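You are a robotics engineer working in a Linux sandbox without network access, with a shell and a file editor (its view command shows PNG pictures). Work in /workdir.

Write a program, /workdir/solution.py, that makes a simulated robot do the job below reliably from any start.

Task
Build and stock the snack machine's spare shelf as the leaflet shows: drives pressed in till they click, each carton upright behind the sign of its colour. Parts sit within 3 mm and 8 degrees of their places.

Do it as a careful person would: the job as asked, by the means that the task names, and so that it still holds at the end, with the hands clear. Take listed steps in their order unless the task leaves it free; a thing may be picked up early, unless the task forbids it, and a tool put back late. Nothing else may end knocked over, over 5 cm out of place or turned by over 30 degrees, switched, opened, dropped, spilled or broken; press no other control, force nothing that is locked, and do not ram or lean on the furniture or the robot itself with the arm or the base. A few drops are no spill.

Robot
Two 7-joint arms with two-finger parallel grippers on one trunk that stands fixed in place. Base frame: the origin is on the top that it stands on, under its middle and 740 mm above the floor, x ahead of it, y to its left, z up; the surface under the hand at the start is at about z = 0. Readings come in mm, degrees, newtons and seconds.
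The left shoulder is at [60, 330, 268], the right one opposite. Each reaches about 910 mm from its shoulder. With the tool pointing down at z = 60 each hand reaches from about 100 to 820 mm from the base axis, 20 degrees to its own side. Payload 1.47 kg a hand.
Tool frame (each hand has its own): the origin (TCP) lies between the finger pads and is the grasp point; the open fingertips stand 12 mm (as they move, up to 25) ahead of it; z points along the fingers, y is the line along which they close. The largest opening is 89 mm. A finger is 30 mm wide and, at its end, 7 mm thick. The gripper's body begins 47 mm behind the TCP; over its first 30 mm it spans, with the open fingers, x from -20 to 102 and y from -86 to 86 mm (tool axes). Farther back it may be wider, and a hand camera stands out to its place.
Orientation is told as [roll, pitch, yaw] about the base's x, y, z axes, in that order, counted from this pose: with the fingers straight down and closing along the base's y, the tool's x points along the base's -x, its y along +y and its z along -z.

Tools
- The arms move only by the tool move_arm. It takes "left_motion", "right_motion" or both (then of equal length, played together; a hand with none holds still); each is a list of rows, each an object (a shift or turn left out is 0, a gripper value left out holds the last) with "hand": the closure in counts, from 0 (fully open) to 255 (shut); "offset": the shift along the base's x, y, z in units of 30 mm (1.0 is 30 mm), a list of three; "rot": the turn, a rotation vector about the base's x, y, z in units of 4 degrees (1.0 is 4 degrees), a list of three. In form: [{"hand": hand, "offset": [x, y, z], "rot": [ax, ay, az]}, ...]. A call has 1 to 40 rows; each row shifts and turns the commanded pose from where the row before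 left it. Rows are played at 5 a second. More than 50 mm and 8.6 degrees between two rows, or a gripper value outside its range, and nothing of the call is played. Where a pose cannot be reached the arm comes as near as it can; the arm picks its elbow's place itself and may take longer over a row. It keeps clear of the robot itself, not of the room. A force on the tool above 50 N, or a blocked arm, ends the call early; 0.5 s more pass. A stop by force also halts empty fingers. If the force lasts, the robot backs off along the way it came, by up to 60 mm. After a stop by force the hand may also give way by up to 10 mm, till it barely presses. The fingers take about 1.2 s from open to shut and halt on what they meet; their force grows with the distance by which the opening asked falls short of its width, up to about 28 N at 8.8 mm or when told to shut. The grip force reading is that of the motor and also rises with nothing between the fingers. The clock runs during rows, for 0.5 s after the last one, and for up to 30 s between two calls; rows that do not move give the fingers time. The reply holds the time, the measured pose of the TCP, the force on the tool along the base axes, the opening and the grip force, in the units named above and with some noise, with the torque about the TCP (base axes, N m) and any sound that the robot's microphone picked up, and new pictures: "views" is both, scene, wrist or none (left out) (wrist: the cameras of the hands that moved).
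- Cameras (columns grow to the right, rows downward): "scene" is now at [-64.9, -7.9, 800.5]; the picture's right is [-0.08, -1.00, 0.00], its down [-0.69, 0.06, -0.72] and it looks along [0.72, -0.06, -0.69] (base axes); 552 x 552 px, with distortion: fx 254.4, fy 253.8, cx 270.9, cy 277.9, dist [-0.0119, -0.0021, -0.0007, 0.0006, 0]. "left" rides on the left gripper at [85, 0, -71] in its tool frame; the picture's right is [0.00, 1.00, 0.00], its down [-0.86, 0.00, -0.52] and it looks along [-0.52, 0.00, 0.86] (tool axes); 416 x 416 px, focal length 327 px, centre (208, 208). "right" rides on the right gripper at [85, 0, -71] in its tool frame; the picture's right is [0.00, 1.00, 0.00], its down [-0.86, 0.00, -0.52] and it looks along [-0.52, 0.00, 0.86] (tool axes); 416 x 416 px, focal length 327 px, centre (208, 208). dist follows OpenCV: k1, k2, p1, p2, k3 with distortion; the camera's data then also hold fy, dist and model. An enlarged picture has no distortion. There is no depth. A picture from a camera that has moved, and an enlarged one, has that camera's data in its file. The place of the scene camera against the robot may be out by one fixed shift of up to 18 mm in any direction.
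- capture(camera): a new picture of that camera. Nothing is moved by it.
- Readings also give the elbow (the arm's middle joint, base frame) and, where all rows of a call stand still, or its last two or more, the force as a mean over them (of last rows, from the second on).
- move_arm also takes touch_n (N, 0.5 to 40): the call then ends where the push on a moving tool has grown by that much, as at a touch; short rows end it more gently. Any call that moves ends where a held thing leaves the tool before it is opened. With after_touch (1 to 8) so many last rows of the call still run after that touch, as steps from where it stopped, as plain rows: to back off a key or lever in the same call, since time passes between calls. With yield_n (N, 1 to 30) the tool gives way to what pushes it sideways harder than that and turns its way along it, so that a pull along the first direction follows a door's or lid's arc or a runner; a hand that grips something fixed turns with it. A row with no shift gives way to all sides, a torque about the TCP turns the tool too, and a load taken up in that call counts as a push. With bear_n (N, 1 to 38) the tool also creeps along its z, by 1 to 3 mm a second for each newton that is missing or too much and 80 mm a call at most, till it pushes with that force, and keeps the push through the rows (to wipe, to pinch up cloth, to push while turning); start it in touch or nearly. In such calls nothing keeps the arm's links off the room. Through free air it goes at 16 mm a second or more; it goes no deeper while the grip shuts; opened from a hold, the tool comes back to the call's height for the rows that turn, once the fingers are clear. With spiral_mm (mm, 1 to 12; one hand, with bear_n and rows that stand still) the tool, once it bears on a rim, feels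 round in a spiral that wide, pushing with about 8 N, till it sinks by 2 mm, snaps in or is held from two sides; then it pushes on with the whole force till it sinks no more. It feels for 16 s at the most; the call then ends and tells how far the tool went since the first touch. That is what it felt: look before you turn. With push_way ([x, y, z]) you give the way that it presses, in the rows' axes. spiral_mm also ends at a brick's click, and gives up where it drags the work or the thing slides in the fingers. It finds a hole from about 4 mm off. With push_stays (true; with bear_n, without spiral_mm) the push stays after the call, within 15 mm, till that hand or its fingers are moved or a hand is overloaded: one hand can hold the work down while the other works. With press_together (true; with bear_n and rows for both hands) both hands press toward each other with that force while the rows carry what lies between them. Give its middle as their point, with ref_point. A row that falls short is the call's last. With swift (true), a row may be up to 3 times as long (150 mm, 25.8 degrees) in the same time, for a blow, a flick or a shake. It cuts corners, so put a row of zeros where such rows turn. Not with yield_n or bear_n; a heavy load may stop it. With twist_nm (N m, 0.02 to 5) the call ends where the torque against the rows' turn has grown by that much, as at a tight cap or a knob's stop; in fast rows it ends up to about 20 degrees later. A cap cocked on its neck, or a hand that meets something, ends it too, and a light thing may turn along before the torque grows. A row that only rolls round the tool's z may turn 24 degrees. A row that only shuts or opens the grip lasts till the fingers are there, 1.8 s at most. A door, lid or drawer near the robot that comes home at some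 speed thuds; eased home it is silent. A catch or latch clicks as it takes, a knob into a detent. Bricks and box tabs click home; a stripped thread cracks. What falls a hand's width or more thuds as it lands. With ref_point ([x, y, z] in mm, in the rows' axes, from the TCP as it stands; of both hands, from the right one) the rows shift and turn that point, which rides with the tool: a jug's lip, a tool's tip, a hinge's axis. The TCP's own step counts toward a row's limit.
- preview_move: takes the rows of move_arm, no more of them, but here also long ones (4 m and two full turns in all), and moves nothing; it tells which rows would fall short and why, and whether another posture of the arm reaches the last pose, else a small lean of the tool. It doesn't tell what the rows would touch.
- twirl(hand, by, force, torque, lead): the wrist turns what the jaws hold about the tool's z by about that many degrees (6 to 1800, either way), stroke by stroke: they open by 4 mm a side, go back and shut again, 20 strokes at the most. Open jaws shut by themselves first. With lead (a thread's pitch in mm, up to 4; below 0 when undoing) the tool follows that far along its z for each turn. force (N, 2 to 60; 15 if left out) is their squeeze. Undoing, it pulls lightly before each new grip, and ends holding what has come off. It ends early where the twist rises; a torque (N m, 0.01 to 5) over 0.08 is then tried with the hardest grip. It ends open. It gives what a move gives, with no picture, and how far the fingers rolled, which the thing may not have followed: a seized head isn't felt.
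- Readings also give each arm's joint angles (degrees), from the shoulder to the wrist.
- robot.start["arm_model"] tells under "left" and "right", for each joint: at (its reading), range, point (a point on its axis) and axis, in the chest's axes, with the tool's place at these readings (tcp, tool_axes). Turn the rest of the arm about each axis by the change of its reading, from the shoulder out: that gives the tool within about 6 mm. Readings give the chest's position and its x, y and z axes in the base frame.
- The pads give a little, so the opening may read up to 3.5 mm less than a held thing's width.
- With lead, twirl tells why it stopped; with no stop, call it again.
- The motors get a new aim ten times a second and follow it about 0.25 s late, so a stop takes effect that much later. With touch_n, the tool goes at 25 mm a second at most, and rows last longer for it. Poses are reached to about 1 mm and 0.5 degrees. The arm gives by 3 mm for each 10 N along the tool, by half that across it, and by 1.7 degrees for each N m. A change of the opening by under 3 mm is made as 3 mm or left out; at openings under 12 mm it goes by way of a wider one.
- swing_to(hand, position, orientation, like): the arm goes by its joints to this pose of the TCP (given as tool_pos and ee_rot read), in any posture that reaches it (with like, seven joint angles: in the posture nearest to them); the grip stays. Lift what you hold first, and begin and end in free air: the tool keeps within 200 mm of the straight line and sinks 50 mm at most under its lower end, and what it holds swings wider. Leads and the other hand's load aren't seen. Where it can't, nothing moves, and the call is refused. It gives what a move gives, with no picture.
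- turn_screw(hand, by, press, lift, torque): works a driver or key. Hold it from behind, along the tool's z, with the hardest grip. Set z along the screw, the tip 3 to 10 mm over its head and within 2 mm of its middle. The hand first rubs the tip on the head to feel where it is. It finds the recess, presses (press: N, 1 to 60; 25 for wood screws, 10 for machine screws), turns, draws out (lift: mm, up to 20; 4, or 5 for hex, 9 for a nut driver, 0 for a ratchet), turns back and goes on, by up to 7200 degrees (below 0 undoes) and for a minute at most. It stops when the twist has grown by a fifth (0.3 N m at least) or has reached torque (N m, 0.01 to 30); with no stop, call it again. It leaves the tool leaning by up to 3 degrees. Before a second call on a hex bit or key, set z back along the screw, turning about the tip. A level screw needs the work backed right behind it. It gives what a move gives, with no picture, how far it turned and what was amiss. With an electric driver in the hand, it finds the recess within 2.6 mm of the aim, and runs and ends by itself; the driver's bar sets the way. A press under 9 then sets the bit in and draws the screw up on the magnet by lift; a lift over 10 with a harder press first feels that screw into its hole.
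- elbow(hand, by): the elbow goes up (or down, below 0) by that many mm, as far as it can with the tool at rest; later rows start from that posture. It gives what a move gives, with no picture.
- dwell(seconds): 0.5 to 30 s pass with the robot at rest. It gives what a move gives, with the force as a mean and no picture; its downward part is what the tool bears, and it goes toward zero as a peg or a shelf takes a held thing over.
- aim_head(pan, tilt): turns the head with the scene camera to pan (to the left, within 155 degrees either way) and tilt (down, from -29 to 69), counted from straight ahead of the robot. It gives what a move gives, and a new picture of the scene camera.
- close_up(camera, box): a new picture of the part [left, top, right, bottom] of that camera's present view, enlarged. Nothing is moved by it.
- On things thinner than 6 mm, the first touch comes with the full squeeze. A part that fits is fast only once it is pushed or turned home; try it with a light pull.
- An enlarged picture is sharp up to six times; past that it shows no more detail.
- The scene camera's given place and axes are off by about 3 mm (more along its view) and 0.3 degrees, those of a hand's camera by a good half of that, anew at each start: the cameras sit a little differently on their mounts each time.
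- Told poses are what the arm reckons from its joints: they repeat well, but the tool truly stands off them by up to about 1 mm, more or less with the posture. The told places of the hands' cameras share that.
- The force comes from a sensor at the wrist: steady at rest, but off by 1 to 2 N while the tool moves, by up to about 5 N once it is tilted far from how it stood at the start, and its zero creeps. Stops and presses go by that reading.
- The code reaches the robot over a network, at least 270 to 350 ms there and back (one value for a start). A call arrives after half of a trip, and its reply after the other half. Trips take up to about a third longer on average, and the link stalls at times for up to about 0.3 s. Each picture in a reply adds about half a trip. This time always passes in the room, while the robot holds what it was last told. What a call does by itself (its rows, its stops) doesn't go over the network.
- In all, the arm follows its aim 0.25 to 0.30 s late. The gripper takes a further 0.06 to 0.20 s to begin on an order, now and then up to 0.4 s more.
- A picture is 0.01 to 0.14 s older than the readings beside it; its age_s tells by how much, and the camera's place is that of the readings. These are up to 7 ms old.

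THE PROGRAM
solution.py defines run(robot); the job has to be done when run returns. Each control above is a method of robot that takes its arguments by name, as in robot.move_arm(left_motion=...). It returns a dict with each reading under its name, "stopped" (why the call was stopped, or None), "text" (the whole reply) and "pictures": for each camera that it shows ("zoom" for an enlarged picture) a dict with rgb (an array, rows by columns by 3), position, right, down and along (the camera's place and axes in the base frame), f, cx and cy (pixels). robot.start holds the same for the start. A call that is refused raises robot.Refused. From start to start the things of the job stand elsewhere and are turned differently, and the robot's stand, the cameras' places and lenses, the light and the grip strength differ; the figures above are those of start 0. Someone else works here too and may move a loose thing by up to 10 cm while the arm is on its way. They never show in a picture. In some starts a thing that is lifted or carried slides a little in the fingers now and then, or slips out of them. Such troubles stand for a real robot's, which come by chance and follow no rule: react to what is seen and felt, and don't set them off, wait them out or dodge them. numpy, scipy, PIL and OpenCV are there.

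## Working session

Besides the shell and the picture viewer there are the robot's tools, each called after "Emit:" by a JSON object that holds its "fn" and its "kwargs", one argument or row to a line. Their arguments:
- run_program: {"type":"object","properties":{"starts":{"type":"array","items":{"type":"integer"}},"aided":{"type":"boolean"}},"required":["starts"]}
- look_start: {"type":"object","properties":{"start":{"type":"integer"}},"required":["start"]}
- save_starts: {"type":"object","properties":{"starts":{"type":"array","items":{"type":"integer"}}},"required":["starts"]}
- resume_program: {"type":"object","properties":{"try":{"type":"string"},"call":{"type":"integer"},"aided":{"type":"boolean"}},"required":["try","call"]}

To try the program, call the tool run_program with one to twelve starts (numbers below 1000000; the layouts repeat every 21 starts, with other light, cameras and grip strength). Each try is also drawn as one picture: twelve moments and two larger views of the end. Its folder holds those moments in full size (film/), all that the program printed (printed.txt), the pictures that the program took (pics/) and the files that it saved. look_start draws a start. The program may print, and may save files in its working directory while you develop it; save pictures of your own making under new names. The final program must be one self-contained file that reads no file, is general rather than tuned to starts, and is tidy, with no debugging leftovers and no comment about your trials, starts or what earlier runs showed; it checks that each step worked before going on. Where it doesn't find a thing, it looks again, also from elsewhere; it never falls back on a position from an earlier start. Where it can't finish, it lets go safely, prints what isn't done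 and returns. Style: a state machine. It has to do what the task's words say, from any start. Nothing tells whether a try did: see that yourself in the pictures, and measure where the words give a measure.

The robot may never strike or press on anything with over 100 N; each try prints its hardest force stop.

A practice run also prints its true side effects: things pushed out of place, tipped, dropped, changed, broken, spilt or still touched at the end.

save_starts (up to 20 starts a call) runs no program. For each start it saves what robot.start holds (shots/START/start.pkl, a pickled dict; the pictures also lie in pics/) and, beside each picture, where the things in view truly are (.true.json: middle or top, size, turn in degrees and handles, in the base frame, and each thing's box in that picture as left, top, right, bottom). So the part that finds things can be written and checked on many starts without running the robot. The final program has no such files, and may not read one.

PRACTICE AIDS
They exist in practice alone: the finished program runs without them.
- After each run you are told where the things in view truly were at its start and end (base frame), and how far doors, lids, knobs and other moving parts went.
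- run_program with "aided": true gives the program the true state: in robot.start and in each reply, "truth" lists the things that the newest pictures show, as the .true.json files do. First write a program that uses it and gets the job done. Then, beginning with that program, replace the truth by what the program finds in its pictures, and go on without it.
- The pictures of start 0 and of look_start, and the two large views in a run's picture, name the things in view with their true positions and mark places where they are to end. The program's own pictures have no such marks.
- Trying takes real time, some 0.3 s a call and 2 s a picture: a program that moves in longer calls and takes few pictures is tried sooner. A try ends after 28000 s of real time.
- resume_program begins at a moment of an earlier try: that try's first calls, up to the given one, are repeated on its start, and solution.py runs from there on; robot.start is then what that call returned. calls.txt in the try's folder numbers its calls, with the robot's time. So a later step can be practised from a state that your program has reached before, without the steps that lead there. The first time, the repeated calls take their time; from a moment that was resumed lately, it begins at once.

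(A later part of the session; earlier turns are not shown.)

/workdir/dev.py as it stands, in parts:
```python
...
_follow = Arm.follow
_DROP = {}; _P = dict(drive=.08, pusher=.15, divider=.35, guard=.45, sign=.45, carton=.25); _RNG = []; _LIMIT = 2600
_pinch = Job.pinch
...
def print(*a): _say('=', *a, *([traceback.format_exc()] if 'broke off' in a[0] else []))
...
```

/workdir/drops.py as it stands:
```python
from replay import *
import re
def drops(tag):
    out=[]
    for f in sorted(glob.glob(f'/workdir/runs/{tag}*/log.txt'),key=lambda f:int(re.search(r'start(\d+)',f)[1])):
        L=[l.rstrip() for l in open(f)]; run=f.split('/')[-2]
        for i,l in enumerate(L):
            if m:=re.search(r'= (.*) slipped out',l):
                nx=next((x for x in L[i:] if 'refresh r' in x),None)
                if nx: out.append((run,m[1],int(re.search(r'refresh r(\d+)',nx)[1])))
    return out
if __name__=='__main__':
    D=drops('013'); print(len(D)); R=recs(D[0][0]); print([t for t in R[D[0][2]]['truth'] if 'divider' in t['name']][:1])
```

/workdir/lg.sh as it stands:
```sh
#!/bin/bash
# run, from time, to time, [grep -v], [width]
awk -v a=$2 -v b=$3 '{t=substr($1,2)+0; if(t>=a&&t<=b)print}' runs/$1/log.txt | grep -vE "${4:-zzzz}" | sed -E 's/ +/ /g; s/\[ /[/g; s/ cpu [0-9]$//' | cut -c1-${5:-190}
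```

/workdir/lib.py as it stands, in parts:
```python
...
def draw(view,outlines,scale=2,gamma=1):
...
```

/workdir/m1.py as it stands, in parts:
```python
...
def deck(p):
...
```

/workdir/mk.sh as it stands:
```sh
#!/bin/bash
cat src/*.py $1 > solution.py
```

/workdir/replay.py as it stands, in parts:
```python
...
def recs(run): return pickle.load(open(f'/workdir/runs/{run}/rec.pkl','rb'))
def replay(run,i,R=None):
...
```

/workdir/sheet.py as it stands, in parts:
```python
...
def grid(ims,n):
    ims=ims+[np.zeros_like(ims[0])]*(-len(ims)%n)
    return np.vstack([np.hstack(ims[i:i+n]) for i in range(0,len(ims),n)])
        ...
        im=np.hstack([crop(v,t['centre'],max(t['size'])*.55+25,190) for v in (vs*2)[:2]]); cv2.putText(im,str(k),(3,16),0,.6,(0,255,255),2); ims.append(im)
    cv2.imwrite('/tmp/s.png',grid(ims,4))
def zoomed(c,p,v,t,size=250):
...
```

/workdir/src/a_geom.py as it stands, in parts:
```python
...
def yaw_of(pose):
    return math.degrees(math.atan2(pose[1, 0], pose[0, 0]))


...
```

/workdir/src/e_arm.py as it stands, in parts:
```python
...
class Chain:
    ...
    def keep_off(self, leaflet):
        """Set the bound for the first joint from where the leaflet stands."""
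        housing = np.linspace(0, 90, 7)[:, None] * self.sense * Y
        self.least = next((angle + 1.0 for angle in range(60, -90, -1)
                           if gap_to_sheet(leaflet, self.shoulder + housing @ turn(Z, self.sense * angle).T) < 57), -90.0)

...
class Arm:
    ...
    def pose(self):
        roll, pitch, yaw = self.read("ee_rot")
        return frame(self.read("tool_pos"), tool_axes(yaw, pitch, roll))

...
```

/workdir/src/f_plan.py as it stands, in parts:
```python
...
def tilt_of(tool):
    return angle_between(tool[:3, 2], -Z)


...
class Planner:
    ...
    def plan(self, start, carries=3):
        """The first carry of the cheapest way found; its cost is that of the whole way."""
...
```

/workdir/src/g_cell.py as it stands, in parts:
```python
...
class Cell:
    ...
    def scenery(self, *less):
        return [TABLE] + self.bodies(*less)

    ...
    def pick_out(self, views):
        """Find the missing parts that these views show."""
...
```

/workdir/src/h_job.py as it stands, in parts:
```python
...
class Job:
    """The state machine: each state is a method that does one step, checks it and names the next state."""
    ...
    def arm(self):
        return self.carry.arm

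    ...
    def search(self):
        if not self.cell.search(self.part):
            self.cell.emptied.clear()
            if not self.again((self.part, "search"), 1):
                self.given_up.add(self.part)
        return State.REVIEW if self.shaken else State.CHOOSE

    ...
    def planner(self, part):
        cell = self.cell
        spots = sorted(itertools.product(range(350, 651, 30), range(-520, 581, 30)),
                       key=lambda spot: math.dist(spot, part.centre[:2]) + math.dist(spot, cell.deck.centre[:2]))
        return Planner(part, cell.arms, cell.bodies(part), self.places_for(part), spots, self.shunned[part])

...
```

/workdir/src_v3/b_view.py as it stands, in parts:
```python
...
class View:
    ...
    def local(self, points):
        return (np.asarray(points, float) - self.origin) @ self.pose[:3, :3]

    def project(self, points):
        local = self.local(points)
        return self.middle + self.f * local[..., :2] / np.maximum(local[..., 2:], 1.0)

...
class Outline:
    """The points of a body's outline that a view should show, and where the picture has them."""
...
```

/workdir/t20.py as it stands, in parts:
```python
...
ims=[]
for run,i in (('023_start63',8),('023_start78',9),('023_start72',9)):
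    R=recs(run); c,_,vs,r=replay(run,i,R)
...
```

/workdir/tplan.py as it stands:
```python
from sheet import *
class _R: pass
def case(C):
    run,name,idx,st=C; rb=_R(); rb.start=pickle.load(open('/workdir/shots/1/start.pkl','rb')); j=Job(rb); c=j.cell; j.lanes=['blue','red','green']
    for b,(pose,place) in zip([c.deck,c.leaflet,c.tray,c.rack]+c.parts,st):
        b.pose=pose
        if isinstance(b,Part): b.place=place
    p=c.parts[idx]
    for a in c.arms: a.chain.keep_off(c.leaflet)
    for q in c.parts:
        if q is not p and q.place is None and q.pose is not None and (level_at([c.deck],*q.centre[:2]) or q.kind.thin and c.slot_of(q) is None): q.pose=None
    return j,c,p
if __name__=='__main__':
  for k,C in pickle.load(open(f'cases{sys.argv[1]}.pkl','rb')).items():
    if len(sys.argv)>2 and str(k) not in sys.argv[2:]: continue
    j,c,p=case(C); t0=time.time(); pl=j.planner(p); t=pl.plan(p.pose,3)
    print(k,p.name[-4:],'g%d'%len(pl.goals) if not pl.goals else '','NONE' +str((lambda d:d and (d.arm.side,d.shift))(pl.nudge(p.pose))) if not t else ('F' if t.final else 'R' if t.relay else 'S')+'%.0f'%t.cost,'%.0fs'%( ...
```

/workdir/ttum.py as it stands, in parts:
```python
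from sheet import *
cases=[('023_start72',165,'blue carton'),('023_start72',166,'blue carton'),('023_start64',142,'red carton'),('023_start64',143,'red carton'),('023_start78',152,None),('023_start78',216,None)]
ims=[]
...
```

```bash
cd /workdir; ./lg.sh 023_start66 262 300 '' 200 | head -32; ./lg.sh 023_start66 0 143 'confirm|follow_deck' 200 | head -30; cat > t21.py <<'E'
from sheet import *
run='023_start66'; R=recs(run); ims=[]
for i in (27,33):
    c,p,vs,r=replay(run,i,R)
    print([ (t['name'],t['centre'],t.get('yaw')) for t in r['truth'] if 'deck' in t['name'] or 'drive' in t['name']][-4:], c.deck.pose[:3,3],yaw_of(c.deck.pose), p.centre, yaw_of(p.pose))
    for v in vs:
        im=draw(v,[Outline(v,b,c.scenery(),3).search(2.5) for b in (p,c.deck)],3,.8); m=v.project(p.centre-(0,0,15))*3; h=3*v.f*55/v.local(p.centre)[2]
        ims.append(cv2.resize(cv2.getRectSubPix(im,(int(2*h),int(2*h)),tuple(map(float,m))),(380,380),interpolation=cv2.INTER_AREA))
cv2.imwrite('/tmp/s.png',grid(ims,4))
E
python t21.py
```

```text
[262 #118] touch left at [497.1 -111.9 54.1] short [-1.1 -0.7 20.8] F [-1. -0.3 0.5] T [0.11, -0.05, 0.02]
[264 #119] INSERT > ALIGN off seat [2.9 0.8 16.1] F [-0.8 -0.1 -1. ]
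[265 #121] follow_deck r34 True 0.78 [486.6 -52.2] -170.73
[265 #121] sight_load r35 0.86 n2 grip [0.2 -0. 2.4 -0. 0.6 -0.2] deck [486.6 -52.2] -170.69 | none near
[265 #121] ALIGN > INSERT
[270 #123] touch left at [497.1 -114. 55.6] short [0.5 -0.8 22.4] F [-0.3 -0.1 0.6] T [0.02, -0.03, 0.01]
[272 #124] INSERT > ALIGN off seat [-0.3 -1.1 16.3] F [-0.4 0. -1.1]
[272 #126] follow_deck r36 True 0.81 [486.7 -52. ] -170.60
[272 #126] sight_load r37 0.86 n2 grip [0.2 0. 2.3 -0.1 0.6 -0.1] deck [486.7 -52. ] -170.65 | none near
[272 #126] ALIGN > INSERT
[278 #128] touch left at [496.6 -110.8 48.8] short [0.3 -0.8 15.6] F [-0.3 -2.4 0.6] T [-0.04, -0.06, 0.04]
[278 #128] INSERT > PRESS off seat [0.1 0.6 1.6] F [-0.3 -2.4 0.6]
[281 #129] ! move_arm stopped in row 11 (left hand): the force on the tool changed by as much as was asked; the commanded pose now lies on the | snap
[281 #129] touch left at [496.4 -111.3 47.4] short [-0.2 -0.5 34.6] F [0. -3.4 -0.1] T [-0.1, -0.12, 0.04]
[281 #129] PRESS > RELEASE off seat [-0.1 0.1 0.2] F [0. -3.4 -0.1]
[285 #131] RELEASE > CHECK
[286 #133] follow_deck r38 True 0.97 [486.6 -51.4] -170.65
[286 #133] sits_right r39 drive True 0.94 off [-0.1 -0.1 0.1 -0.1 0.1 -0.5] | none near
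[286 #133] = drive is in its place
[286 #133] CHECK > CHOOSE
[286 #133] CHOOSE > APPROACH pusher [521.9 335.1 39.1] left to place [402.2 -63.1 6.7] cost 1.2 w5 open 21/17 tilt 0/0 tcp [19.2 -17.6 58.5]
[295 #136] confirm r40 pusher True 0.98 [521.5 335.1 39.1] moved [-0.4 -0.1 -0.3 -0. -0. -0.2] | err [0.1 0.5 0.1] tilt 0 yaw 93.0
[295 #136] APPROACH > GRASP
[31 #17] calibrate 0.87 [-1.7 1.5 1.2 -0. -0.1 -0. ] [486.9 -51.5]
[52 #26] calibrate 0.97 [-1. -2. -1.6 -0. -0.2 -0.1] [486.7 -51.4]
[52 #26] calibrate 0.85 [1.5 9.9 11.4 -0. -0.1 -0. ] [486.7 -51.4]
[52 #26] SURVEY > READ_LEAFLET
[60 #28] = lanes from left to right: blue, red, green
[60 #28] READ_LEAFLET > COUNT_PARTS
[74 #34] refresh r0 found divider [419.8 -285.1 32. ] ; divider [419.8 -343.3 32. ] ; divider [419.5 -403.2 32. ] ; divider [419.5 -464.1 32. ] ; guard [539.7 -375.3 25. ] ; red sign [599.5 -460.2 22.
[93 #40] refresh r8 found drive [590.7 149.9 27.5] ; drive [590.6 320.4 27.5] ; drive [590.7 235.1 27.5] ; pusher [667.2 176.1 34.5] [-0.17, -0.08, 0.98]; pusher [504.9 234.9 39.1] ; pusher [521.9 335
[93 #40] COUNT_PARTS > CHOOSE cpu 16
[93 #40] CHOOSE > APPROACH drive [590.7 235.1 27.5] left to place [413.3 -128.6 6.6] cost 1.5 w30 open 46/42 tilt 0/0 tcp [0. 0. 37.4]
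[108 #43] APPROACH > GRASP
[117 #47] GRASP > CARRY_OVER width 30.0 F [-0.6 0.2 -0.9] grip 27.8
[125 #48] CARRY_OVER > ALIGN width 30.0 F [-0.7 -0.5 -0.6] grip 27.9
[126 #50] sight_load r11 0.96 n2 grip [-0.9 -0. 0.8 -0.1 0.3 0.1] deck [486.9 -51.2] -170.64 | none near
[131 #54] sight_load r13 0.90 n2 grip [-1. -0. 1. -0.1 0.1 0.1] deck [486.6 -51.1] -170.61 | none near
[131 #54] ALIGN > INSERT
[136 #56] touch left at [412.6 -128.5 45.9] short [0.4 -0. 14.9] F [-0.9 0.2 0.8] T [0.09, -0.13, 0.01]
[136 #56] INSERT > PRESS off seat [0.4 -0. 0.9] F [-0.9 0.2 0.8]
[139 #57] ! move_arm stopped in row 9 (left hand): the force on the tool changed by as much as was asked; the commanded pose now lies on the | snap
[139 #57] touch left at [412.9 -128.4 44.7] short [0.3 0.1 34.8] F [-0.6 1.1 -1. ] T [0.01, -0.08, -0.01]
[139 #57] PRESS > RELEASE off seat [0.7 0.1 -0.3] F [-0.6 1.1 -1. ]
[143 #59] RELEASE > CHECK
[('snack shelf deck', [487.0, -51.0, 10.0], -171.0), ('lane drive', [581.0, -101.0, 27.0], -171.0), ('snack shelf deck', [487.0, -51.0, 10.0], -171.0), ('lane drive', [581.0, -101.0, 27.0], -171.0)] [486.7 -52.1   0. ] -170.6012708902247 [ 496.7 -115.5   42.3] -170.6308163935927
[('snack shelf deck', [487.0, -51.0, 10.0], -171.0), ('lane drive', [581.0, -101.0, 27.0], -171.0), ('snack shelf deck', [487.0, -51.0, 10.0], -171.0), ('lane drive', [581.0, -101.0, 27.0], -171.0)] [486.9 -52.2   0. ] -170.45767902179438 [ 495.3 -116.    42.7] -171.0353331809982
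```

View /tmp/s.png

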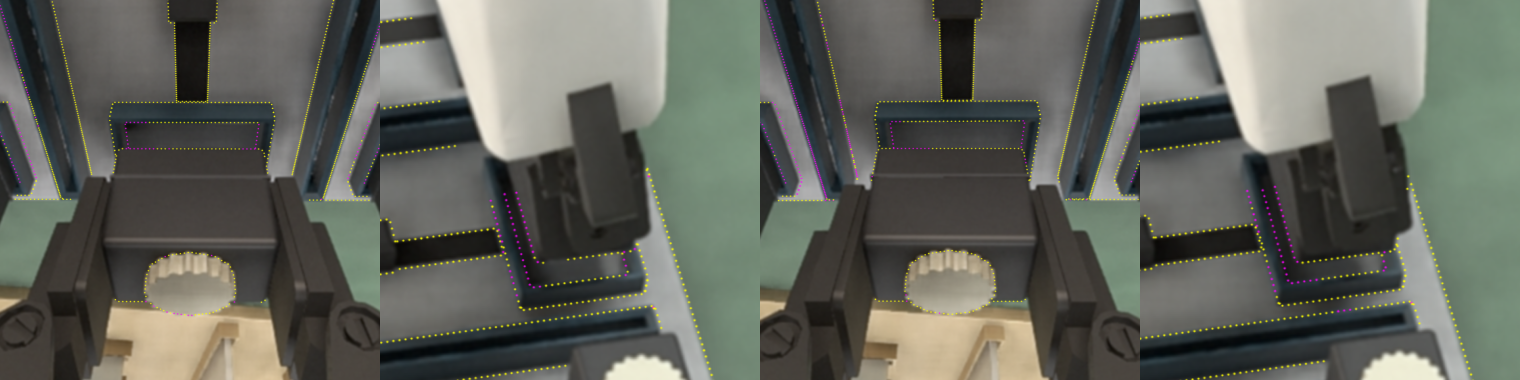

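```bash
cd /workdir; cat tcase.py; cat > t22.py <<'E'
from sheet import *
for run,i in (('023_start72',166),('023_start64',143),('023_start78',152)):
    R=recs(run); c,_,vs,r=replay(run,i,R)
    miss=[p for p in c.parts if p.pose is None]
    c.pick_out(vs)
    job=Job.__new__(Job); job.cell=c; job.lanes=['blue','red','green']; job.shunned=collections.defaultdict(set)
    for a in c.arms: a.chain.keep_off(c.leaflet)
    for p in miss:
        if p.pose is None: print(p.name,'missing'); continue
        t=time.time(); k=job.planner(p).plan(p.pose,3)
        print(run,p.name,p.centre,p.pose[2,:3],k and (k.arm.side,k.final,round(k.cost,1),k.hold.width,k.take_opening,round(tilt_of(p.pose@k.hold.tool)),k.target[:3,3],k.target[2,:3]),'%.0fs'%(time.time()-t))
E
python t22.py
```

```text
from sheet import *
from tplan import case
def planned(run,i,name):
    R=recs(run); st=[(p,pl) for p,pl,_ in R[i]['state']]
    rb=type('R',(),{})(); rb.start=pickle.load(open('/workdir/shots/1/start.pkl','rb')); idx=[q.name for q in Cell(rb).parts].index(name) if isinstance(name,str) else name
    j,c,p=case(('','',idx,st)); return j,c,p,j.planner(p)
023_start72 blue carton [408.3 -61.3  59.4] [-0.  -0.9  0.4] ('right', False, np.float64(6.0), 66, 82, 26, array([440.,  50.,   0.]), array([0., 0., 1.])) 3s
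023_start64 red carton [491.9  63.3  60.1] [-0.  1. -0.] ('right', False, np.float64(8.2), 66, 82, 41, array([380., 140.,   0.]), array([0., 0., 1.])) 2s
023_start78 blue carton [421.4 216.5  59.3] [-0.1 -0.9  0.5] ('left', False, np.float64(5.7), 66, 82, 42, array([470.,  20.,   0.]), array([0., 0., 1.])) 3s
```

```bash
cd /workdir; sed -i 's/_P = dict(drive=.08, pusher=.15, divider=.35, guard=.45, sign=.45, carton=.25)/_P = dict(drive=.12, pusher=.15, divider=.3, guard=.45, sign=.4, carton=.45)/; s/_LIMIT = 2600/_LIMIT = 3200/' dev.py; ./mk.sh dev.py; python -c "import solution"; rm -rf src_v4; cp -r src src_v4
```

```text
(no output)
```

Emit:
{"fn": "run_program", "kwargs": {
  "starts": [85,99,87,86,93,88,89,90],
  "aided": true
}}

```text
start 85: the program ran to its end; ended at 1292 s after 608 calls; force stops 0; side effects: none; picture: runs/025_start85/film.png
truly, at the start (base frame, mm): snack shelf deck middle [502.0, 7.0, 10.0], turned 9.0 degrees; lane divider middle [420.0, -365.0, 32.0], turned 90.0 degrees; lane divider middle [420.0, -305.0, 32.0], turned 90.0 degrees; lane divider middle [420.0, -245.0, 32.0], turned 90.0 degrees; lane divider middle [420.0, -185.0, 32.0], turned 90.0 degrees; front guard middle [540.0, -275.0, 25.0], turned 90.0 degrees; blue lane sign middle [600.0, -190.0, 22.0], turned 90.0 degrees; red lane sign middle [600.0, -360.0, 22.0], turned 90.0 degrees; green lane sign middle [600.0, -275.0, 22.0], turned 90.0 degrees; orange snack pusher middle [460.0, 248.0, 39.0], turned -115.0 degrees; blue snack carton middle [395.0, 420.0, 56.0], turned 90.0 degrees; orange snack pusher middle [504.0, 335.0, 39.0], turned 90.0 degrees; red snack carton middle [395.0, 250.0, 56.0], turned 90.0 degrees; orange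 snack pusher middle [506.0, 421.0, 39.0], turned -53.0 degrees; green snack carton middle [395.0, 335.0, 56.0], turned 90.0 degrees; lane drive middle [590.0, 250.0, 28.0], turned 90.0 degrees
truly, at the end (base frame, mm): snack shelf deck middle [502.0, 7.0, 10.0], turned 9.0 degrees; lane divider middle [458.0, 14.0, 31.0], turned -171.0 degrees; lane divider middle [627.0, 39.0, 31.0], turned 9.0 degrees; lane divider middle [543.0, 27.0, 31.0], turned -171.0 degrees; lane divider middle [374.0, 1.0, 31.0], turned -171.0 degrees; front guard middle [512.0, -56.0, 24.0], turned 9.0 degrees; blue lane sign middle [432.0, -93.0, 21.0], turned 9.0 degrees; red lane sign middle [515.0, -80.0, 21.0], turned 9.0 degrees; green lane sign middle [600.0, -68.0, 21.0], turned -171.0 degrees; orange snack pusher middle [587.0, 18.0, 38.0], turned 9.0 degrees; blue snack carton middle [425.0, -45.0, 55.0], turned 9.0 degrees; orange snack pusher middle [419.0, -9.0, 38.0], turned 9.0 degrees; red snack carton middle [507.0, -32.0, 55.0], turned 9.0 degrees; orange snack pusher middle [503.0, 4.0, 38.0], turned 9.0 degrees; green snack carton middle [592.0, -20.0, 55.0], turned -171.0 degrees; lane drive middle [493.0, 70.0, 27.0], turned 8.0 degrees
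[1285 #607] = the shelf is built and stocked {'GRASP': 22, 'LOST': 3, 'SEARCH': 4} [ 0.3 58.8] [75.3 76.6] 18

start 99: the program ran to its end; ended at 2551 s after 1182 calls; force stops 0; side effects: none; picture: runs/025_start99/film.png
truly, at the start (base frame, mm): snack shelf deck middle [501.0, 171.0, 10.0], turned 4.0 degrees; lane divider middle [420.0, -265.0, 32.0], turned 90.0 degrees; lane divider middle [420.0, -205.0, 32.0], turned 90.0 degrees; lane divider middle [420.0, -145.0, 32.0], turned 90.0 degrees; lane divider middle [420.0, -85.0, 32.0], turned 90.0 degrees; front guard middle [540.0, -175.0, 25.0], turned 90.0 degrees; blue lane sign middle [600.0, -90.0, 22.0], turned 90.0 degrees; red lane sign middle [600.0, -260.0, 22.0], turned 90.0 degrees; green lane sign middle [600.0, -175.0, 22.0], turned 90.0 degrees; orange snack pusher middle [519.0, 355.0, 39.0], turned -76.0 degrees; blue snack carton middle [377.0, 524.0, 56.0], turned 87.0 degrees; orange snack pusher middle [502.0, 489.0, 39.0], turned 42.0 degrees; red snack carton middle [395.0, 350.0, 56.0], turned 90.0 degrees; orange snack pusher middle [509.0, 593.0, 35.0], turned -39.0 degrees; green snack carton middle [388.0, 442.0, 56.0], turned 10.0 degrees; lane drive middle [590.0, 350.0, 28.0], turned 90.0 degrees
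truly, at the end (base frame, mm): snack shelf deck middle [501.0, 171.0, 10.0], turned 4.0 degrees; lane divider middle [628.0, 193.0, 31.0], turned 4.0 degrees; lane divider middle [374.0, 175.0, 31.0], turned 4.0 degrees; lane divider middle [545.0, 187.0, 31.0], turned -176.0 degrees; lane divider middle [457.0, 180.0, 31.0], turned -176.0 degrees; front guard middle [507.0, 106.0, 24.0], turned -176.0 degrees; blue lane sign middle [424.0, 77.0, 21.0], turned -176.0 degrees; red lane sign middle [508.0, 84.0, 21.0], turned 4.0 degrees; green lane sign middle [592.0, 90.0, 21.0], turned -176.0 degrees; orange snack pusher middle [417.0, 162.0, 38.0], turned 4.0 degrees; blue snack carton middle [418.0, 125.0, 55.0], turned 4.0 degrees; orange snack pusher middle [502.0, 169.0, 38.0], turned 4.0 degrees; red snack carton middle [504.0, 131.0, 55.0], turned 4.0 degrees; orange snack pusher middle [586.0, 175.0, 38.0], turned 5.0 degrees; green snack carton middle [587.0, 137.0, 55.0], turned 4.0 degrees; lane drive middle [581.0, 241.0, 27.0], turned -175.0 degrees
[2545 #1181] = the shelf is built and stocked {'GRASP': 36, 'SEARCH': 15, 'LOST': 6, 'PUT_BACK': 6} [-0.6 57.4] [ 74.9 100.6] 46

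start 87: the program ran to its end; ended at 1321 s after 599 calls; force stops 0; side effects: none; picture: runs/025_start87/film.png
truly, at the start (base frame, mm): snack shelf deck middle [487.0, -51.0, 10.0], turned -171.0 degrees; lane divider middle [420.0, -465.0, 32.0], turned 90.0 degrees; lane divider middle [420.0, -405.0, 32.0], turned 90.0 degrees; lane divider middle [420.0, -345.0, 32.0], turned 90.0 degrees; lane divider middle [420.0, -285.0, 32.0], turned 90.0 degrees; front guard middle [540.0, -375.0, 25.0], turned 90.0 degrees; blue lane sign middle [600.0, -290.0, 22.0], turned 90.0 degrees; red lane sign middle [600.0, -460.0, 22.0], turned 90.0 degrees; green lane sign middle [600.0, -375.0, 22.0], turned 90.0 degrees; orange snack pusher middle [666.0, 176.0, 34.0], turned -11.0 degrees; blue snack carton middle [395.0, 320.0, 56.0], turned 90.0 degrees; orange snack pusher middle [505.0, 235.0, 39.0], turned 90.0 degrees; red snack carton middle [395.0, 150.0, 56.0], turned 90.0 degrees; orange snack pusher middle [522.0, 335.0, 39.0], turned 93.0 degrees; green snack carton middle [397.0, 219.0, 56.0], turned -178.0 degrees; lane drive middle [590.0, 150.0, 28.0], turned 90.0 degrees
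truly, at the end (base frame, mm): snack shelf deck middle [486.0, -51.0, 10.0], turned -171.0 degrees; lane divider middle [447.0, -71.0, 31.0], turned -170.0 degrees; lane divider middle [531.0, -57.0, 31.0], turned -171.0 degrees; lane divider middle [363.0, -85.0, 31.0], turned 9.0 degrees; lane divider middle [615.0, -44.0, 31.0], turned -171.0 degrees; front guard middle [477.0, 11.0, 24.0], turned -171.0 degrees; blue lane sign middle [556.0, 49.0, 21.0], turned -170.0 degrees; red lane sign middle [473.0, 35.0, 21.0], turned -171.0 degrees; green lane sign middle [389.0, 22.0, 21.0], turned -170.0 degrees; orange snack pusher middle [571.0, -35.0, 38.0], turned -171.0 degrees; blue snack carton middle [565.0, 1.0, 55.0], turned -170.0 degrees; orange snack pusher middle [487.0, -49.0, 38.0], turned -171.0 degrees; red snack carton middle [480.0, -13.0, 55.0], turned -171.0 degrees; orange snack pusher middle [403.0, -63.0, 38.0], turned -171.0 degrees; green snack carton middle [394.0, -26.0, 55.0], turned 9.0 degrees; lane drive middle [581.0, -101.0, 27.0], turned -171.0 degrees
[1312 #598] = the shelf is built and stocked {'GRASP': 21, 'LOST': 4, 'SEARCH': 4} [ 0.9 57.9] [68.6 77.8] 28

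start 86: the program ran to its end; ended at 2106 s after 797 calls; force stops 0; side effects: none; picture: runs/025_start86/film.png
truly, at the start (base frame, mm): snack shelf deck middle [495.0, -88.0, 10.0], turned 179.0 degrees; lane divider middle [420.0, -465.0, 32.0], turned 90.0 degrees; lane divider middle [420.0, -405.0, 32.0], turned 90.0 degrees; lane divider middle [420.0, -345.0, 32.0], turned 90.0 degrees; lane divider middle [420.0, -285.0, 32.0], turned 90.0 degrees; front guard middle [540.0, -375.0, 25.0], turned 90.0 degrees; blue lane sign middle [600.0, -290.0, 22.0], turned 90.0 degrees; red lane sign middle [600.0, -460.0, 22.0], turned 90.0 degrees; green lane sign middle [600.0, -375.0, 22.0], turned 90.0 degrees; orange snack pusher middle [606.0, 53.0, 31.0], turned -16.0 degrees; blue snack carton middle [395.0, 320.0, 56.0], turned 90.0 degrees; orange snack pusher middle [479.0, 245.0, 39.0], turned 84.0 degrees; red snack carton middle [411.0, 135.0, 56.0], turned 45.0 degrees; orange snack pusher middle [686.0, 329.0, 20.0], turned 89.0 degrees; green snack carton middle [399.0, 228.0, 56.0], turned -22.0 degrees; lane drive middle [590.0, 150.0, 28.0], turned 90.0 degrees
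truly, at the end (base frame, mm): snack shelf deck middle [495.0, -88.0, 10.0], turned 179.0 degrees; lane divider middle [367.0, -99.0, 31.0], turned -1.0 degrees; lane divider middle [452.0, -100.0, 31.0], turned 179.0 degrees; lane divider middle [622.0, -103.0, 31.0], turned 179.0 degrees; lane divider middle [537.0, -101.0, 31.0], turned 179.0 degrees; front guard middle [496.0, -27.0, 24.0], turned 179.0 degrees; blue lane sign middle [675.0, -291.0, 2.0], turned 114.0 degrees; red lane sign middle [497.0, -2.0, 21.0], turned 179.0 degrees; green lane sign middle [411.0, 0.0, 21.0], turned 179.0 degrees; orange snack pusher middle [410.0, -85.0, 38.0], turned 179.0 degrees; blue snack carton middle [580.0, -49.0, 55.0], turned -1.0 degrees; orange snack pusher middle [580.0, -87.0, 38.0], turned 179.0 degrees; red snack carton middle [494.0, -48.0, 55.0], turned -1.0 degrees; orange snack pusher middle [605.0, 156.0, 16.0], turned -31.0 degrees; green snack carton middle [410.0, -47.0, 55.0], turned -1.0 degrees; lane drive middle [409.0, -151.0, 27.0], turned -1.0 degrees
[2096 #794] = not done: pusher is not in its place; blue sign is not in its place {'GRASP': 25, 'LOST': 5, 'SEARCH': 16} [70.4 84.1] [ 2.4 61.1] 43

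start 93: the program ran to its end; ended at 1762 s after 794 calls; force stops 0; side effects: none; picture: runs/025_start93/film.png
truly, at the start (base frame, mm): snack shelf deck middle [489.0, -113.0, 10.0], turned -2.0 degrees; lane divider middle [420.0, -465.0, 32.0], turned 90.0 degrees; lane divider middle [420.0, -405.0, 32.0], turned 90.0 degrees; lane divider middle [420.0, -345.0, 32.0], turned 90.0 degrees; lane divider middle [420.0, -285.0, 32.0], turned 90.0 degrees; front guard middle [540.0, -375.0, 25.0], turned 90.0 degrees; blue lane sign middle [600.0, -290.0, 22.0], turned 90.0 degrees; red lane sign middle [600.0, -460.0, 22.0], turned 90.0 degrees; green lane sign middle [600.0, -375.0, 22.0], turned 90.0 degrees; orange snack pusher middle [509.0, 96.0, 39.0], turned -141.0 degrees; blue snack carton middle [395.0, 320.0, 56.0], turned 90.0 degrees; orange snack pusher middle [505.0, 235.0, 39.0], turned 90.0 degrees; red snack carton middle [395.0, 150.0, 56.0], turned 90.0 degrees; orange snack pusher middle [448.0, 323.0, 39.0], turned -83.0 degrees; green snack carton middle [395.0, 235.0, 56.0], turned 90.0 degrees; lane drive middle [604.0, 141.0, 23.0], turned -19.0 degrees
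truly, at the end (base frame, mm): snack shelf deck middle [489.0, -113.0, 10.0], turned -2.0 degrees; lane divider middle [362.0, -95.0, 31.0], turned 177.0 degrees; lane divider middle [616.0, -106.0, 31.0], turned 178.0 degrees; lane divider middle [447.0, -98.0, 31.0], turned 178.0 degrees; lane divider middle [532.0, -103.0, 31.0], turned -3.0 degrees; front guard middle [487.0, -176.0, 24.0], turned 177.0 degrees; blue lane sign middle [400.0, -197.0, 21.0], turned -2.0 degrees; red lane sign middle [486.0, -201.0, 21.0], turned -2.0 degrees; green lane sign middle [571.0, -205.0, 21.0], turned -2.0 degrees; orange snack pusher middle [404.0, -112.0, 38.0], turned -2.0 degrees; blue snack carton middle [401.0, -149.0, 55.0], turned 178.0 degrees; orange snack pusher middle [489.0, -116.0, 38.0], turned 1.0 degrees; red snack carton middle [487.0, -153.0, 55.0], turned 178.0 degrees; orange snack pusher middle [574.0, -119.0, 38.0], turned -2.0 degrees; green snack carton middle [571.0, -157.0, 55.0], turned 178.0 degrees; lane drive middle [576.0, -53.0, 27.0], turned 178.0 degrees
[1753 #792] = the shelf is built and stocked {'GRASP': 28, 'LOST': 8, 'SEARCH': 10, 'NUDGE': 1} [60.2 75.9] [ 0.2 57.5] 42

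start 88: the program ran to its end; ended at 2916 s after 1272 calls; force stops 0; side effects: none; picture: runs/025_start88/film.png
truly, at the start (base frame, mm): snack shelf deck middle [487.0, -59.0, 10.0], turned 20.0 degrees; lane divider middle [420.0, -465.0, 32.0], turned 90.0 degrees; lane divider middle [420.0, -405.0, 32.0], turned 90.0 degrees; lane divider middle [420.0, -345.0, 32.0], turned 90.0 degrees; lane divider middle [420.0, -285.0, 32.0], turned 90.0 degrees; front guard middle [540.0, -375.0, 25.0], turned 90.0 degrees; blue lane sign middle [600.0, -290.0, 22.0], turned 90.0 degrees; red lane sign middle [600.0, -460.0, 22.0], turned 90.0 degrees; green lane sign middle [600.0, -375.0, 22.0], turned 90.0 degrees; orange snack pusher middle [504.0, 150.0, 39.0], turned 90.0 degrees; blue snack carton middle [395.0, 320.0, 56.0], turned 90.0 degrees; orange snack pusher middle [504.0, 235.0, 39.0], turned 90.0 degrees; red snack carton middle [395.0, 150.0, 56.0], turned 90.0 degrees; orange snack pusher middle [475.0, 356.0, 39.0], turned -160.0 degrees; green snack carton middle [395.0, 235.0, 56.0], turned 90.0 degrees; lane drive middle [599.0, 167.0, 23.0], turned -9.0 degrees
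truly, at the end (base frame, mm): 
[2905 #1270] = the shelf is built and stocked {'GRASP': 37, 'SEARCH': 17, 'LOST': 4, 'PUT_BACK': 8} [ 1.7 61.1] [58.9 79. ] 51

start 89: the program ran to its end; ended at 1657 s after 726 calls; force stops 0; side effects: none; picture: runs/025_start89/film.png
truly, at the start (base frame, mm): snack shelf deck middle [490.0, -72.0, 10.0], turned 94.0 degrees; lane divider middle [420.0, -465.0, 32.0], turned 90.0 degrees; lane divider middle [420.0, -405.0, 32.0], turned 90.0 degrees; lane divider middle [420.0, -345.0, 32.0], turned 90.0 degrees; lane divider middle [420.0, -285.0, 32.0], turned 90.0 degrees; front guard middle [540.0, -375.0, 25.0], turned 90.0 degrees; blue lane sign middle [600.0, -290.0, 22.0], turned 90.0 degrees; red lane sign middle [600.0, -460.0, 22.0], turned 90.0 degrees; green lane sign middle [600.0, -375.0, 22.0], turned 90.0 degrees; orange snack pusher middle [664.0, 165.0, 35.0], turned -133.0 degrees; blue snack carton middle [395.0, 320.0, 56.0], turned 90.0 degrees; orange snack pusher middle [505.0, 235.0, 39.0], turned 90.0 degrees; red snack carton middle [409.0, 142.0, 56.0], turned -90.0 degrees; orange snack pusher middle [465.0, 313.0, 39.0], turned 60.0 degrees; green snack carton middle [395.0, 235.0, 56.0], turned 90.0 degrees; lane drive middle [590.0, 150.0, 28.0], turned 90.0 degrees
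truly, at the end (base frame, mm): snack shelf deck middle [490.0, -72.0, 10.0], turned 94.0 degrees; lane divider middle [469.0, 54.0, 31.0], turned 94.0 degrees; lane divider middle [473.0, -31.0, 31.0], turned 94.0 degrees; lane divider middle [480.0, -115.0, 31.0], turned -86.0 degrees; lane divider middle [486.0, -198.0, 31.0], turned -86.0 degrees; front guard middle [553.0, -68.0, 24.0], turned 94.0 degrees; blue lane sign middle [583.0, -151.0, 21.0], turned -87.0 degrees; red lane sign middle [578.0, -66.0, 21.0], turned 93.0 degrees; orange snack pusher middle [498.0, -157.0, 38.0], turned 94.0 degrees; blue snack carton middle [534.0, -154.0, 55.0], turned 94.0 degrees; orange snack pusher middle [487.0, 12.0, 38.0], turned 94.0 degrees; red snack carton middle [529.0, -69.0, 55.0], turned -86.0 degrees; orange snack pusher middle [493.0, -71.0, 38.0], turned 94.0 degrees; green snack carton middle [523.0, 15.0, 55.0], turned 94.0 degrees; lane drive middle [420.0, 8.0, 27.0], turned -86.0 degrees; lane drive middle [426.0, -76.0, 27.0], turned 94.0 degrees
[1648 #725] = the shelf is built and stocked {'GRASP': 25, 'LOST': 7, 'SEARCH': 11, 'PUT_BACK': 1} [-1.3 56.1] [70.9 83.9] 25

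start 90: the program ran to its end; ended at 1280 s after 595 calls; force stops 0; side effects: none; picture: runs/025_start90/film.png
truly, at the start (base frame, mm): snack shelf deck middle [471.0, 27.0, 10.0], turned 0.0 degrees; lane divider middle [420.0, -365.0, 32.0], turned 90.0 degrees; lane divider middle [420.0, -305.0, 32.0], turned 90.0 degrees; lane divider middle [420.0, -245.0, 32.0], turned 90.0 degrees; lane divider middle [420.0, -185.0, 32.0], turned 90.0 degrees; front guard middle [540.0, -275.0, 25.0], turned 90.0 degrees; blue lane sign middle [600.0, -190.0, 22.0], turned 90.0 degrees; red lane sign middle [600.0, -360.0, 22.0], turned 90.0 degrees; green lane sign middle [600.0, -275.0, 22.0], turned 90.0 degrees; orange snack pusher middle [464.0, 276.0, 39.0], turned 176.0 degrees; blue snack carton middle [385.0, 407.0, 56.0], turned 90.0 degrees; orange snack pusher middle [437.0, 449.0, 39.0], turned 82.0 degrees; red snack carton middle [385.0, 237.0, 56.0], turned 90.0 degrees; orange snack pusher middle [467.0, 345.0, 39.0], turned -69.0 degrees; green snack carton middle [385.0, 322.0, 56.0], turned 90.0 degrees; lane drive middle [580.0, 236.0, 28.0], turned 90.0 degrees
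truly, at the end (base frame, mm): snack shelf deck middle [471.0, 27.0, 10.0], turned 0.0 degrees; lane divider middle [428.0, 40.0, 31.0], turned 1.0 degrees; lane divider middle [343.0, 39.0, 31.0], turned -180.0 degrees; lane divider middle [514.0, 40.0, 31.0], turned 0.0 degrees; lane divider middle [599.0, 41.0, 31.0], turned -180.0 degrees; front guard middle [472.0, -36.0, 24.0], turned 0.0 degrees; blue lane sign middle [387.0, -62.0, 21.0], turned 0.0 degrees; red lane sign middle [472.0, -61.0, 21.0], turned 0.0 degrees; green lane sign middle [557.0, -61.0, 21.0], turned 180.0 degrees; orange snack pusher middle [386.0, 24.0, 38.0], turned 0.0 degrees; blue snack carton middle [385.0, -13.0, 55.0], turned -179.0 degrees; orange snack pusher middle [471.0, 24.0, 38.0], turned 1.0 degrees; red snack carton middle [471.0, -13.0, 55.0], turned 0.0 degrees; orange snack pusher middle [556.0, 24.0, 38.0], turned 0.0 degrees; green snack carton middle [557.0, -13.0, 55.0], turned 0.0 degrees; lane drive middle [470.0, 91.0, 27.0], turned 1.0 degrees
[1270 #593] = the shelf is built and stocked {'GRASP': 21, 'SEARCH': 6, 'LOST': 3, 'NUDGE': 1} [ 2.3 59.4] [65.3 60. ] 24
```

```bash
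cd /workdir; python ev.py 025 1200
```

```text
start85 ..| drive/stage ......| divider inj alignlost537 S | divider noconf605 ...| eensign ok noplan S | luesign noconf848 .| redsign inj insertlost940 S ..| ecarton inj S | ecarton/stage .| ncarton ok sits?1274
start86 ...| pusher inj S | pusher noconf301 S ..| pusher/stage S noplan S noplan S noplan .......| luesign inj S noplan S noplan S noplan | ecarton inj S | ecarton/stage | ecarton/stage .| dcarton inj S | dcarton/stage .| ncarton inj S | ncarton/stage | ncarton ok noplan S noplan S noplan S noplan S noplan S noplan sits?2085
start87 ....| pusher miss*2 ok ..| divider inj alignlost486 S ..| divider inj S | divider/relay ok | guard short783 ok | redsign inj S | redsign/relay ok .| luesign inj S | luesign/relay ok ...
start88 .| drive/stage .| drive/stage nograsp310 S | drive/stage | drive/stage | drive miss ok .......| guard inj S | guard/relay ok | redsign inj S | redsign/relay nograsp1085 TRAYMOVED1098 S | redsign/relay ok .| luesign inj TRAYMOVED1288 S .| ecarton inj S | ecarton short1441 short1445 noconf1445 | ecarton short1451 noconf1455 S | ecarton/stage S .| dcarton miss*5 back1681 S | dcarton miss*5 back1814 S | dcarton miss*5 back1947 S | dcarton miss*5 back2078 S | dcarton miss*5 back2210 S | dcarton miss*5 back2342 S | dcarton miss*5 back2472 S | dcarton miss*5 back2601 S | dcarton noconf2633 | ncarton ok sits?2694 sits?2703 sits?2703 S | pusher/stage ..
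start89 ..| drive miss ok ....| divider inj S | divider/relay ok .| divider inj S | divider/relay SLIP733 hand_overlost733 back733 S | divider/relay ok .| redsign inj alignlost946 S .| eensign inj S | eensign/relay nograsp1125 S | eensign/relay nograsp1172 S | eensign/relay miss*2 ok | luesign inj S noplan S noplan S | luesign noconf1402 | luesign miss ok .| dcarton inj insertlost1546 S .
start90 ....| pusher noconf280 TRAYMOVED295 S ....| divider inj S short570 NUDGE572 S | divider/relay nograsp615 S | divider/relay ok .| guard miss ok | luesign inj TRAYMOVED883 S | luesign/relay ok | redsign noconf975 ..| dcarton inj TRAYMOVED1119 S ...
start93 | drive SLIP134 S .| drive/stage .| drive/stage | drive/stage S ...| pusher SLIP576 S ..| divider inj S | divider/relay ok | divider inj S .| divider inj S | divider/relay ok .| luesign inj S NUDGE1227 S | luesign/relay ok | eensign inj S ...| ecarton inj S .| ncarton ok sits?1693 sits?1710 sits?1726 sits?1736
start99 | drive nograsp122 TRAYMOVED136 S | drive inj S ..| drive/stage | drive/stage ...| pusher noconf543 .| divider inj S ....| guard inj S | guard/relay ok | redsign noconf981 .| eensign noconf1039 | eensign noconf1044 | eensign noconf1049 ..| ecarton inj TRAYMOVED1201 S | ecarton/stage | ecarton miss*5 back1363 S | ecarton miss*5 back1487 S | ecarton miss*5 back1614 TRAYMOVED1642 S | ecarton miss*5 back1735 TRAYMOVED1768 S | ecarton miss*5 back1851 S | ecarton miss*5 back1972 S | ecarton noconf2004 | dcarton inj TRAYMOVED2040 S .| ncarton inj TRAYMOVED2140 S sits?2169 sits?2188 sits?2188 sits?2208 S | pusher/stage S .| ncarton/stage .| ecarton ok sits?2533
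```

```bash
cd /workdir; ./lg.sh 025_start88 1385 1690 'follow_deck|touch|ALIGN >|sight_load|trays' 230 | head -60; ./lg.sh 025_start88 2680 2790 'follow_deck|touch|ALIGN >|sight_load|trays|True' 230 | head -20
```

```text
[1390 #607] INJECTED drop blue carton row 13 of 17 [418.5 -87.7 167.6]
[1390 #607] CARRY_OVER > LOST width 0.0 F [0.6 0.7 0.2] grip 21.0
[1390 #607] = blue carton slipped out of the fingers
[1392 #608] LOST > CHOOSE
[1392 #608] CHOOSE > SEARCH
[1412 #617] refresh r152 found blue carton [411.5 -25.7 100.4] [0.18, -0.05, 0.98] | missing 
[1412 #617] SEARCH > REVIEW
[1429 #621] sits_right r154 pusher True 0.91 off [-0.1 -1.2 0. -0.3 -0.5 0.4] | err [-0.7 1.3 -0.2] tilt 0 yaw 20.0
[1429 #621] sits_right r155 pusher True 0.93 off [0.3 -0.1 0. -0.7 0.4 -0.4] | err [-0.1 1. -0.2] tilt 0 yaw 20.0
[1429 #621] sits_right r156 pusher True 0.9 off [0.1 -0.7 0. -0.3 0.2 0.3] | err [-1. 0.8 -0.2] tilt 0 yaw 20.0
[1429 #621] sits_right r157 divider True 0.99 off [0.5 0.6 -0.1 0.2 0.7 -0.3] | err [-1.3 -1.1 -0.3] tilt 0 yaw 20.0
[1429 #621] sits_right r158 divider True 0.92 off [-0.1 -0.6 0.1 0.6 2. 1.1] | err [-1.4 -0.3 -0.3] tilt 0 yaw 20.0
[1429 #621] sits_right r159 divider True 0.95 off [0.1 -0.2 -0.1 0.1 0.1 0.1] | err [1.3 1.4 -0.3] tilt 0 yaw -160.0
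[1429 #621] sits_right r160 guard True 0.93 off [-0.1 0.2 0. -0.5 0.5 0.2] | err [1. -0.9 -0.3] tilt 180 yaw -160.0
[1429 #621] sits_right r161 red sign True 1.0 off [-0.2 -0.1 -0.1 0. 0. 0.1] | err [0.2 -1.2 -0.3] tilt 0 yaw 20.0
[1429 #621] sits_right r162 green sign True 0.98 off [-0.3 -0.1 -0.1 0.2 -0.2 -0.1] | err [1.1 -2.1 -0.3] tilt 0 yaw -160.0
[1429 #621] sits_right r163 blue sign True 0.9 off [0.2 0.9 -0.2 -1. 0.2 -0.1] | err [-0.2 0.7 -0.3] tilt 0 yaw 20.0
[1429 #621] REVIEW > CHOOSE
[1429 #621] CHOOSE > APPROACH blue carton [411.5 -25.7 100.4] left to place [419.8 -125.2 6.7] cost 0.7 w30 open 46/42 tilt 11/0 tcp [0. 0. 91.4]
[1441 #623] SHORT left [6.8 -8.7 18.2 -2.1 -2.1 -0.4] [48.4 6.3 1.4 121.2 -14.1 46.6 -86.9] [7.1 -3.6 20.2] []
[1445 #626] SHORT left [7.4 -7.9 17.6 -2.2 -2. 0.2] [48.3 6.4 1.3 121.2 -13.9 46.6 -86.6] [8.5 -4.2 23.7] []
[1445 #626] APPROACH > CHOOSE
[1445 #626] CHOOSE > APPROACH blue carton [411.5 -25.7 100.4] left to place [419.8 -125.2 6.7] cost 0.7 w30 open 46/42 tilt 11/0 tcp [0. 0. 91.4]
[1451 #627] SHORT left [-7.4 10.5 -21.8 -2.3 -2.1 -1.3] [55.2 5.7 -6.2 129.4 -14.6 38.6 93.2] [0.4 0.7 0.4] []
[1455 #631] confirm r164 blue carton False 0.13 [411.5 -25.7 100.4] moved [-2.1 0. -0.9 0.2 -0.3 -2.9] | none near
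[1455 #631] APPROACH > CHOOSE
[1455 #631] CHOOSE > SEARCH
[1476 #640] refresh r165 found blue carton [458.2 -43.5 64.7] [0.19, -0.95, -0.24] | missing 
[1476 #640] SEARCH > CHOOSE
[1476 #640] CHOOSE > APPROACH blue carton [458.2 -43.5 64.7] right to stage [560. 140. 8.] cost 9.4 w66 open 82/78 tilt 55/50 tcp [0. -16.8 43.8]
[1488 #643] confirm r166 blue carton True 0.97 [457.8 -43.1 66.3] moved [-0.4 0.4 1.7 1.1 0.2 -0.1] | err [-0.4 -0. -1.5] tilt 104 yaw 74.0
[1488 #643] APPROACH > GRASP
[1498 #647] GRASP > CARRY_OVER width 65.0 F [0.4 0.3 -1.4] grip 23.9
[1504 #648] CARRY_OVER > ALIGN width 65.0 F [0.2 0.9 -0.5] grip 24.2
[1517 #656] INSERT > RELEASE off seat [0.4 -0.1 -0.5] F [0.2 1.2 0.4]
[1521 #658] RELEASE > CHECK
[1522 #660] confirm r169 blue carton False 0.99 [560. 140. 55.5] moved [1.4 -1.9 -0.3 0. -0. -0.1] | err [0.3 4.5 -0.5] tilt 0 yaw -150.0
[1522 #660] CHECK > CHOOSE
[1522 #660] CHOOSE > SEARCH
[1546 #670] refresh r170 found blue carton [562. 136.7 55.5] | missing 
[1546 #670] SEARCH > CHOOSE
[1546 #670] CHOOSE > APPROACH blue carton [562. 136.7 55.5] left to place [417.2 -123.6 6.7] cost 0.6 w30 open 46/42 tilt 0/0 tcp [0. 0. 91.4]
[1551 #673] confirm r171 blue carton True 1.0 [562.5 137.1 55.5] moved [0.5 0.5 -0.2 -0. -0. -0.2] | err [1. 0.7 -0.5] tilt 0 yaw -150.0
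[1551 #673] APPROACH > GRASP
[1559 #677] GRASP > CARRY_OVER width 29.3 F [-0.4 0.9 0.2] grip 26.2
[1562 #678] CARRY_OVER > ALIGN width 29.3 F [-0.1 0.8 0.1] grip 25.8
[1580 #686] INSERT > RELEASE off seat [0.1 0. -0.3] F [-0.4 0.6 1.1]
[1583 #688] RELEASE > CHECK
[1584 #690] sits_right r177 blue carton True 0.93 off [0.2 0.8 -0.3 0. -0.4 -0.4] | err [0.8 -0.7 -0.8] tilt 0 yaw -160.0
[1584 #690] = blue carton is in its place
[1584 #690] CHECK > CHOOSE
[1584 #690] CHOOSE > APPROACH red carton [394.6 149.8 55.5] right to place [501. -96.3 6.7] cost 0.8 w30 open 46/42 tilt 0/0 tcp [0. 0. 91.4]
[1595 #694] confirm r178 red carton True 0.9 [394.4 150.8 55.5] moved [-0.3 1. -0.4 -0. -0. -0. ] | err [0.8 0.6 -0.5] tilt 0 yaw 90.0
[1595 #694] APPROACH > GRASP
[1604 #698] GRASP > CARRY_OVER width 29.6 F [-0.3 0.5 -0.8] grip 26.0
[1608 #699] CARRY_OVER > ALIGN width 29.6 F [-0.3 0.7 -0.5] grip 25.9
[1626 #708] INSERT > ALIGN off seat [-0.8 -0.4 69.8] F [-0.1 0.6 -0.6]
[1637 #713] INSERT > ALIGN off seat [-0.1 -0.9 69.8] F [-0.4 0.6 -0.7]
[1648 #718] INSERT > ALIGN off seat [1.1 -0. 69.9] F [-0.3 0.5 -0.7]
[1659 #723] INSERT > ALIGN off seat [-1.9 -0.8 69.6] F [-0.2 0.5 -0.8]
[2680 #1179] = green carton is in its place
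[2680 #1179] CHECK > CHOOSE
[2680 #1179] CHOOSE > REVIEW
[2694 #1184] sits_right r324 pusher False 0.09 off [0.2 -0.2 -0. 0.1 -0.1 0. ] | err [-10.1 36.2 -6.3] tilt 38 yaw 20.0
[2703 #1188] sits_right r325 pusher False 0.06 off [0.5 -0.1 0. -0.2 0.1 0.3] | err [-10.5 36.4 -6.3] tilt 38 yaw 20.0
[2703 #1188] sits_right r330 guard False 0.47 off [0.1 0. -0. -0.2 0.3 0.2] | err [0.7 -0.7 -0.4] tilt 180 yaw -160.0
[2719 #1193] REVIEW > CHOOSE
[2719 #1193] CHOOSE > SEARCH
[2742 #1202] refresh r337 found pusher [508.5 -90.7 42. ] [0.01, 0.61, 0.79] | missing 
[2742 #1202] SEARCH > CHOOSE
[2742 #1202] CHOOSE > APPROACH pusher [508.5 -90.7 42. ] right to stage [590. -190. 0.] cost 13.8 w23 open 31/35 tilt 23/60 tcp [0. 25.5 27.3]
[2754 #1205] APPROACH > GRASP
[2763 #1209] GRASP > CARRY_OVER width 23.2 F [-0.6 0.4 -1.6] grip 26.0
[2770 #1210] CARRY_OVER > ALIGN width 23.2 F [-0.3 1.2 -1.1] grip 26.3
[2777 #1214] INSERT > RELEASE off seat [-0.3 -0.3 -0.5] F [-0.1 1.2 -0.1]
[2781 #1216] RELEASE > CHECK
[2782 #1218] CHECK > CHOOSE
[2782 #1218] CHOOSE > APPROACH pusher [590.1 -191.6 31.1] right to place [487. -59. 6.6] cost 1.4 w5 open 21/17 tilt 0/0 tcp [-19.2 -17.6 58.5]
```

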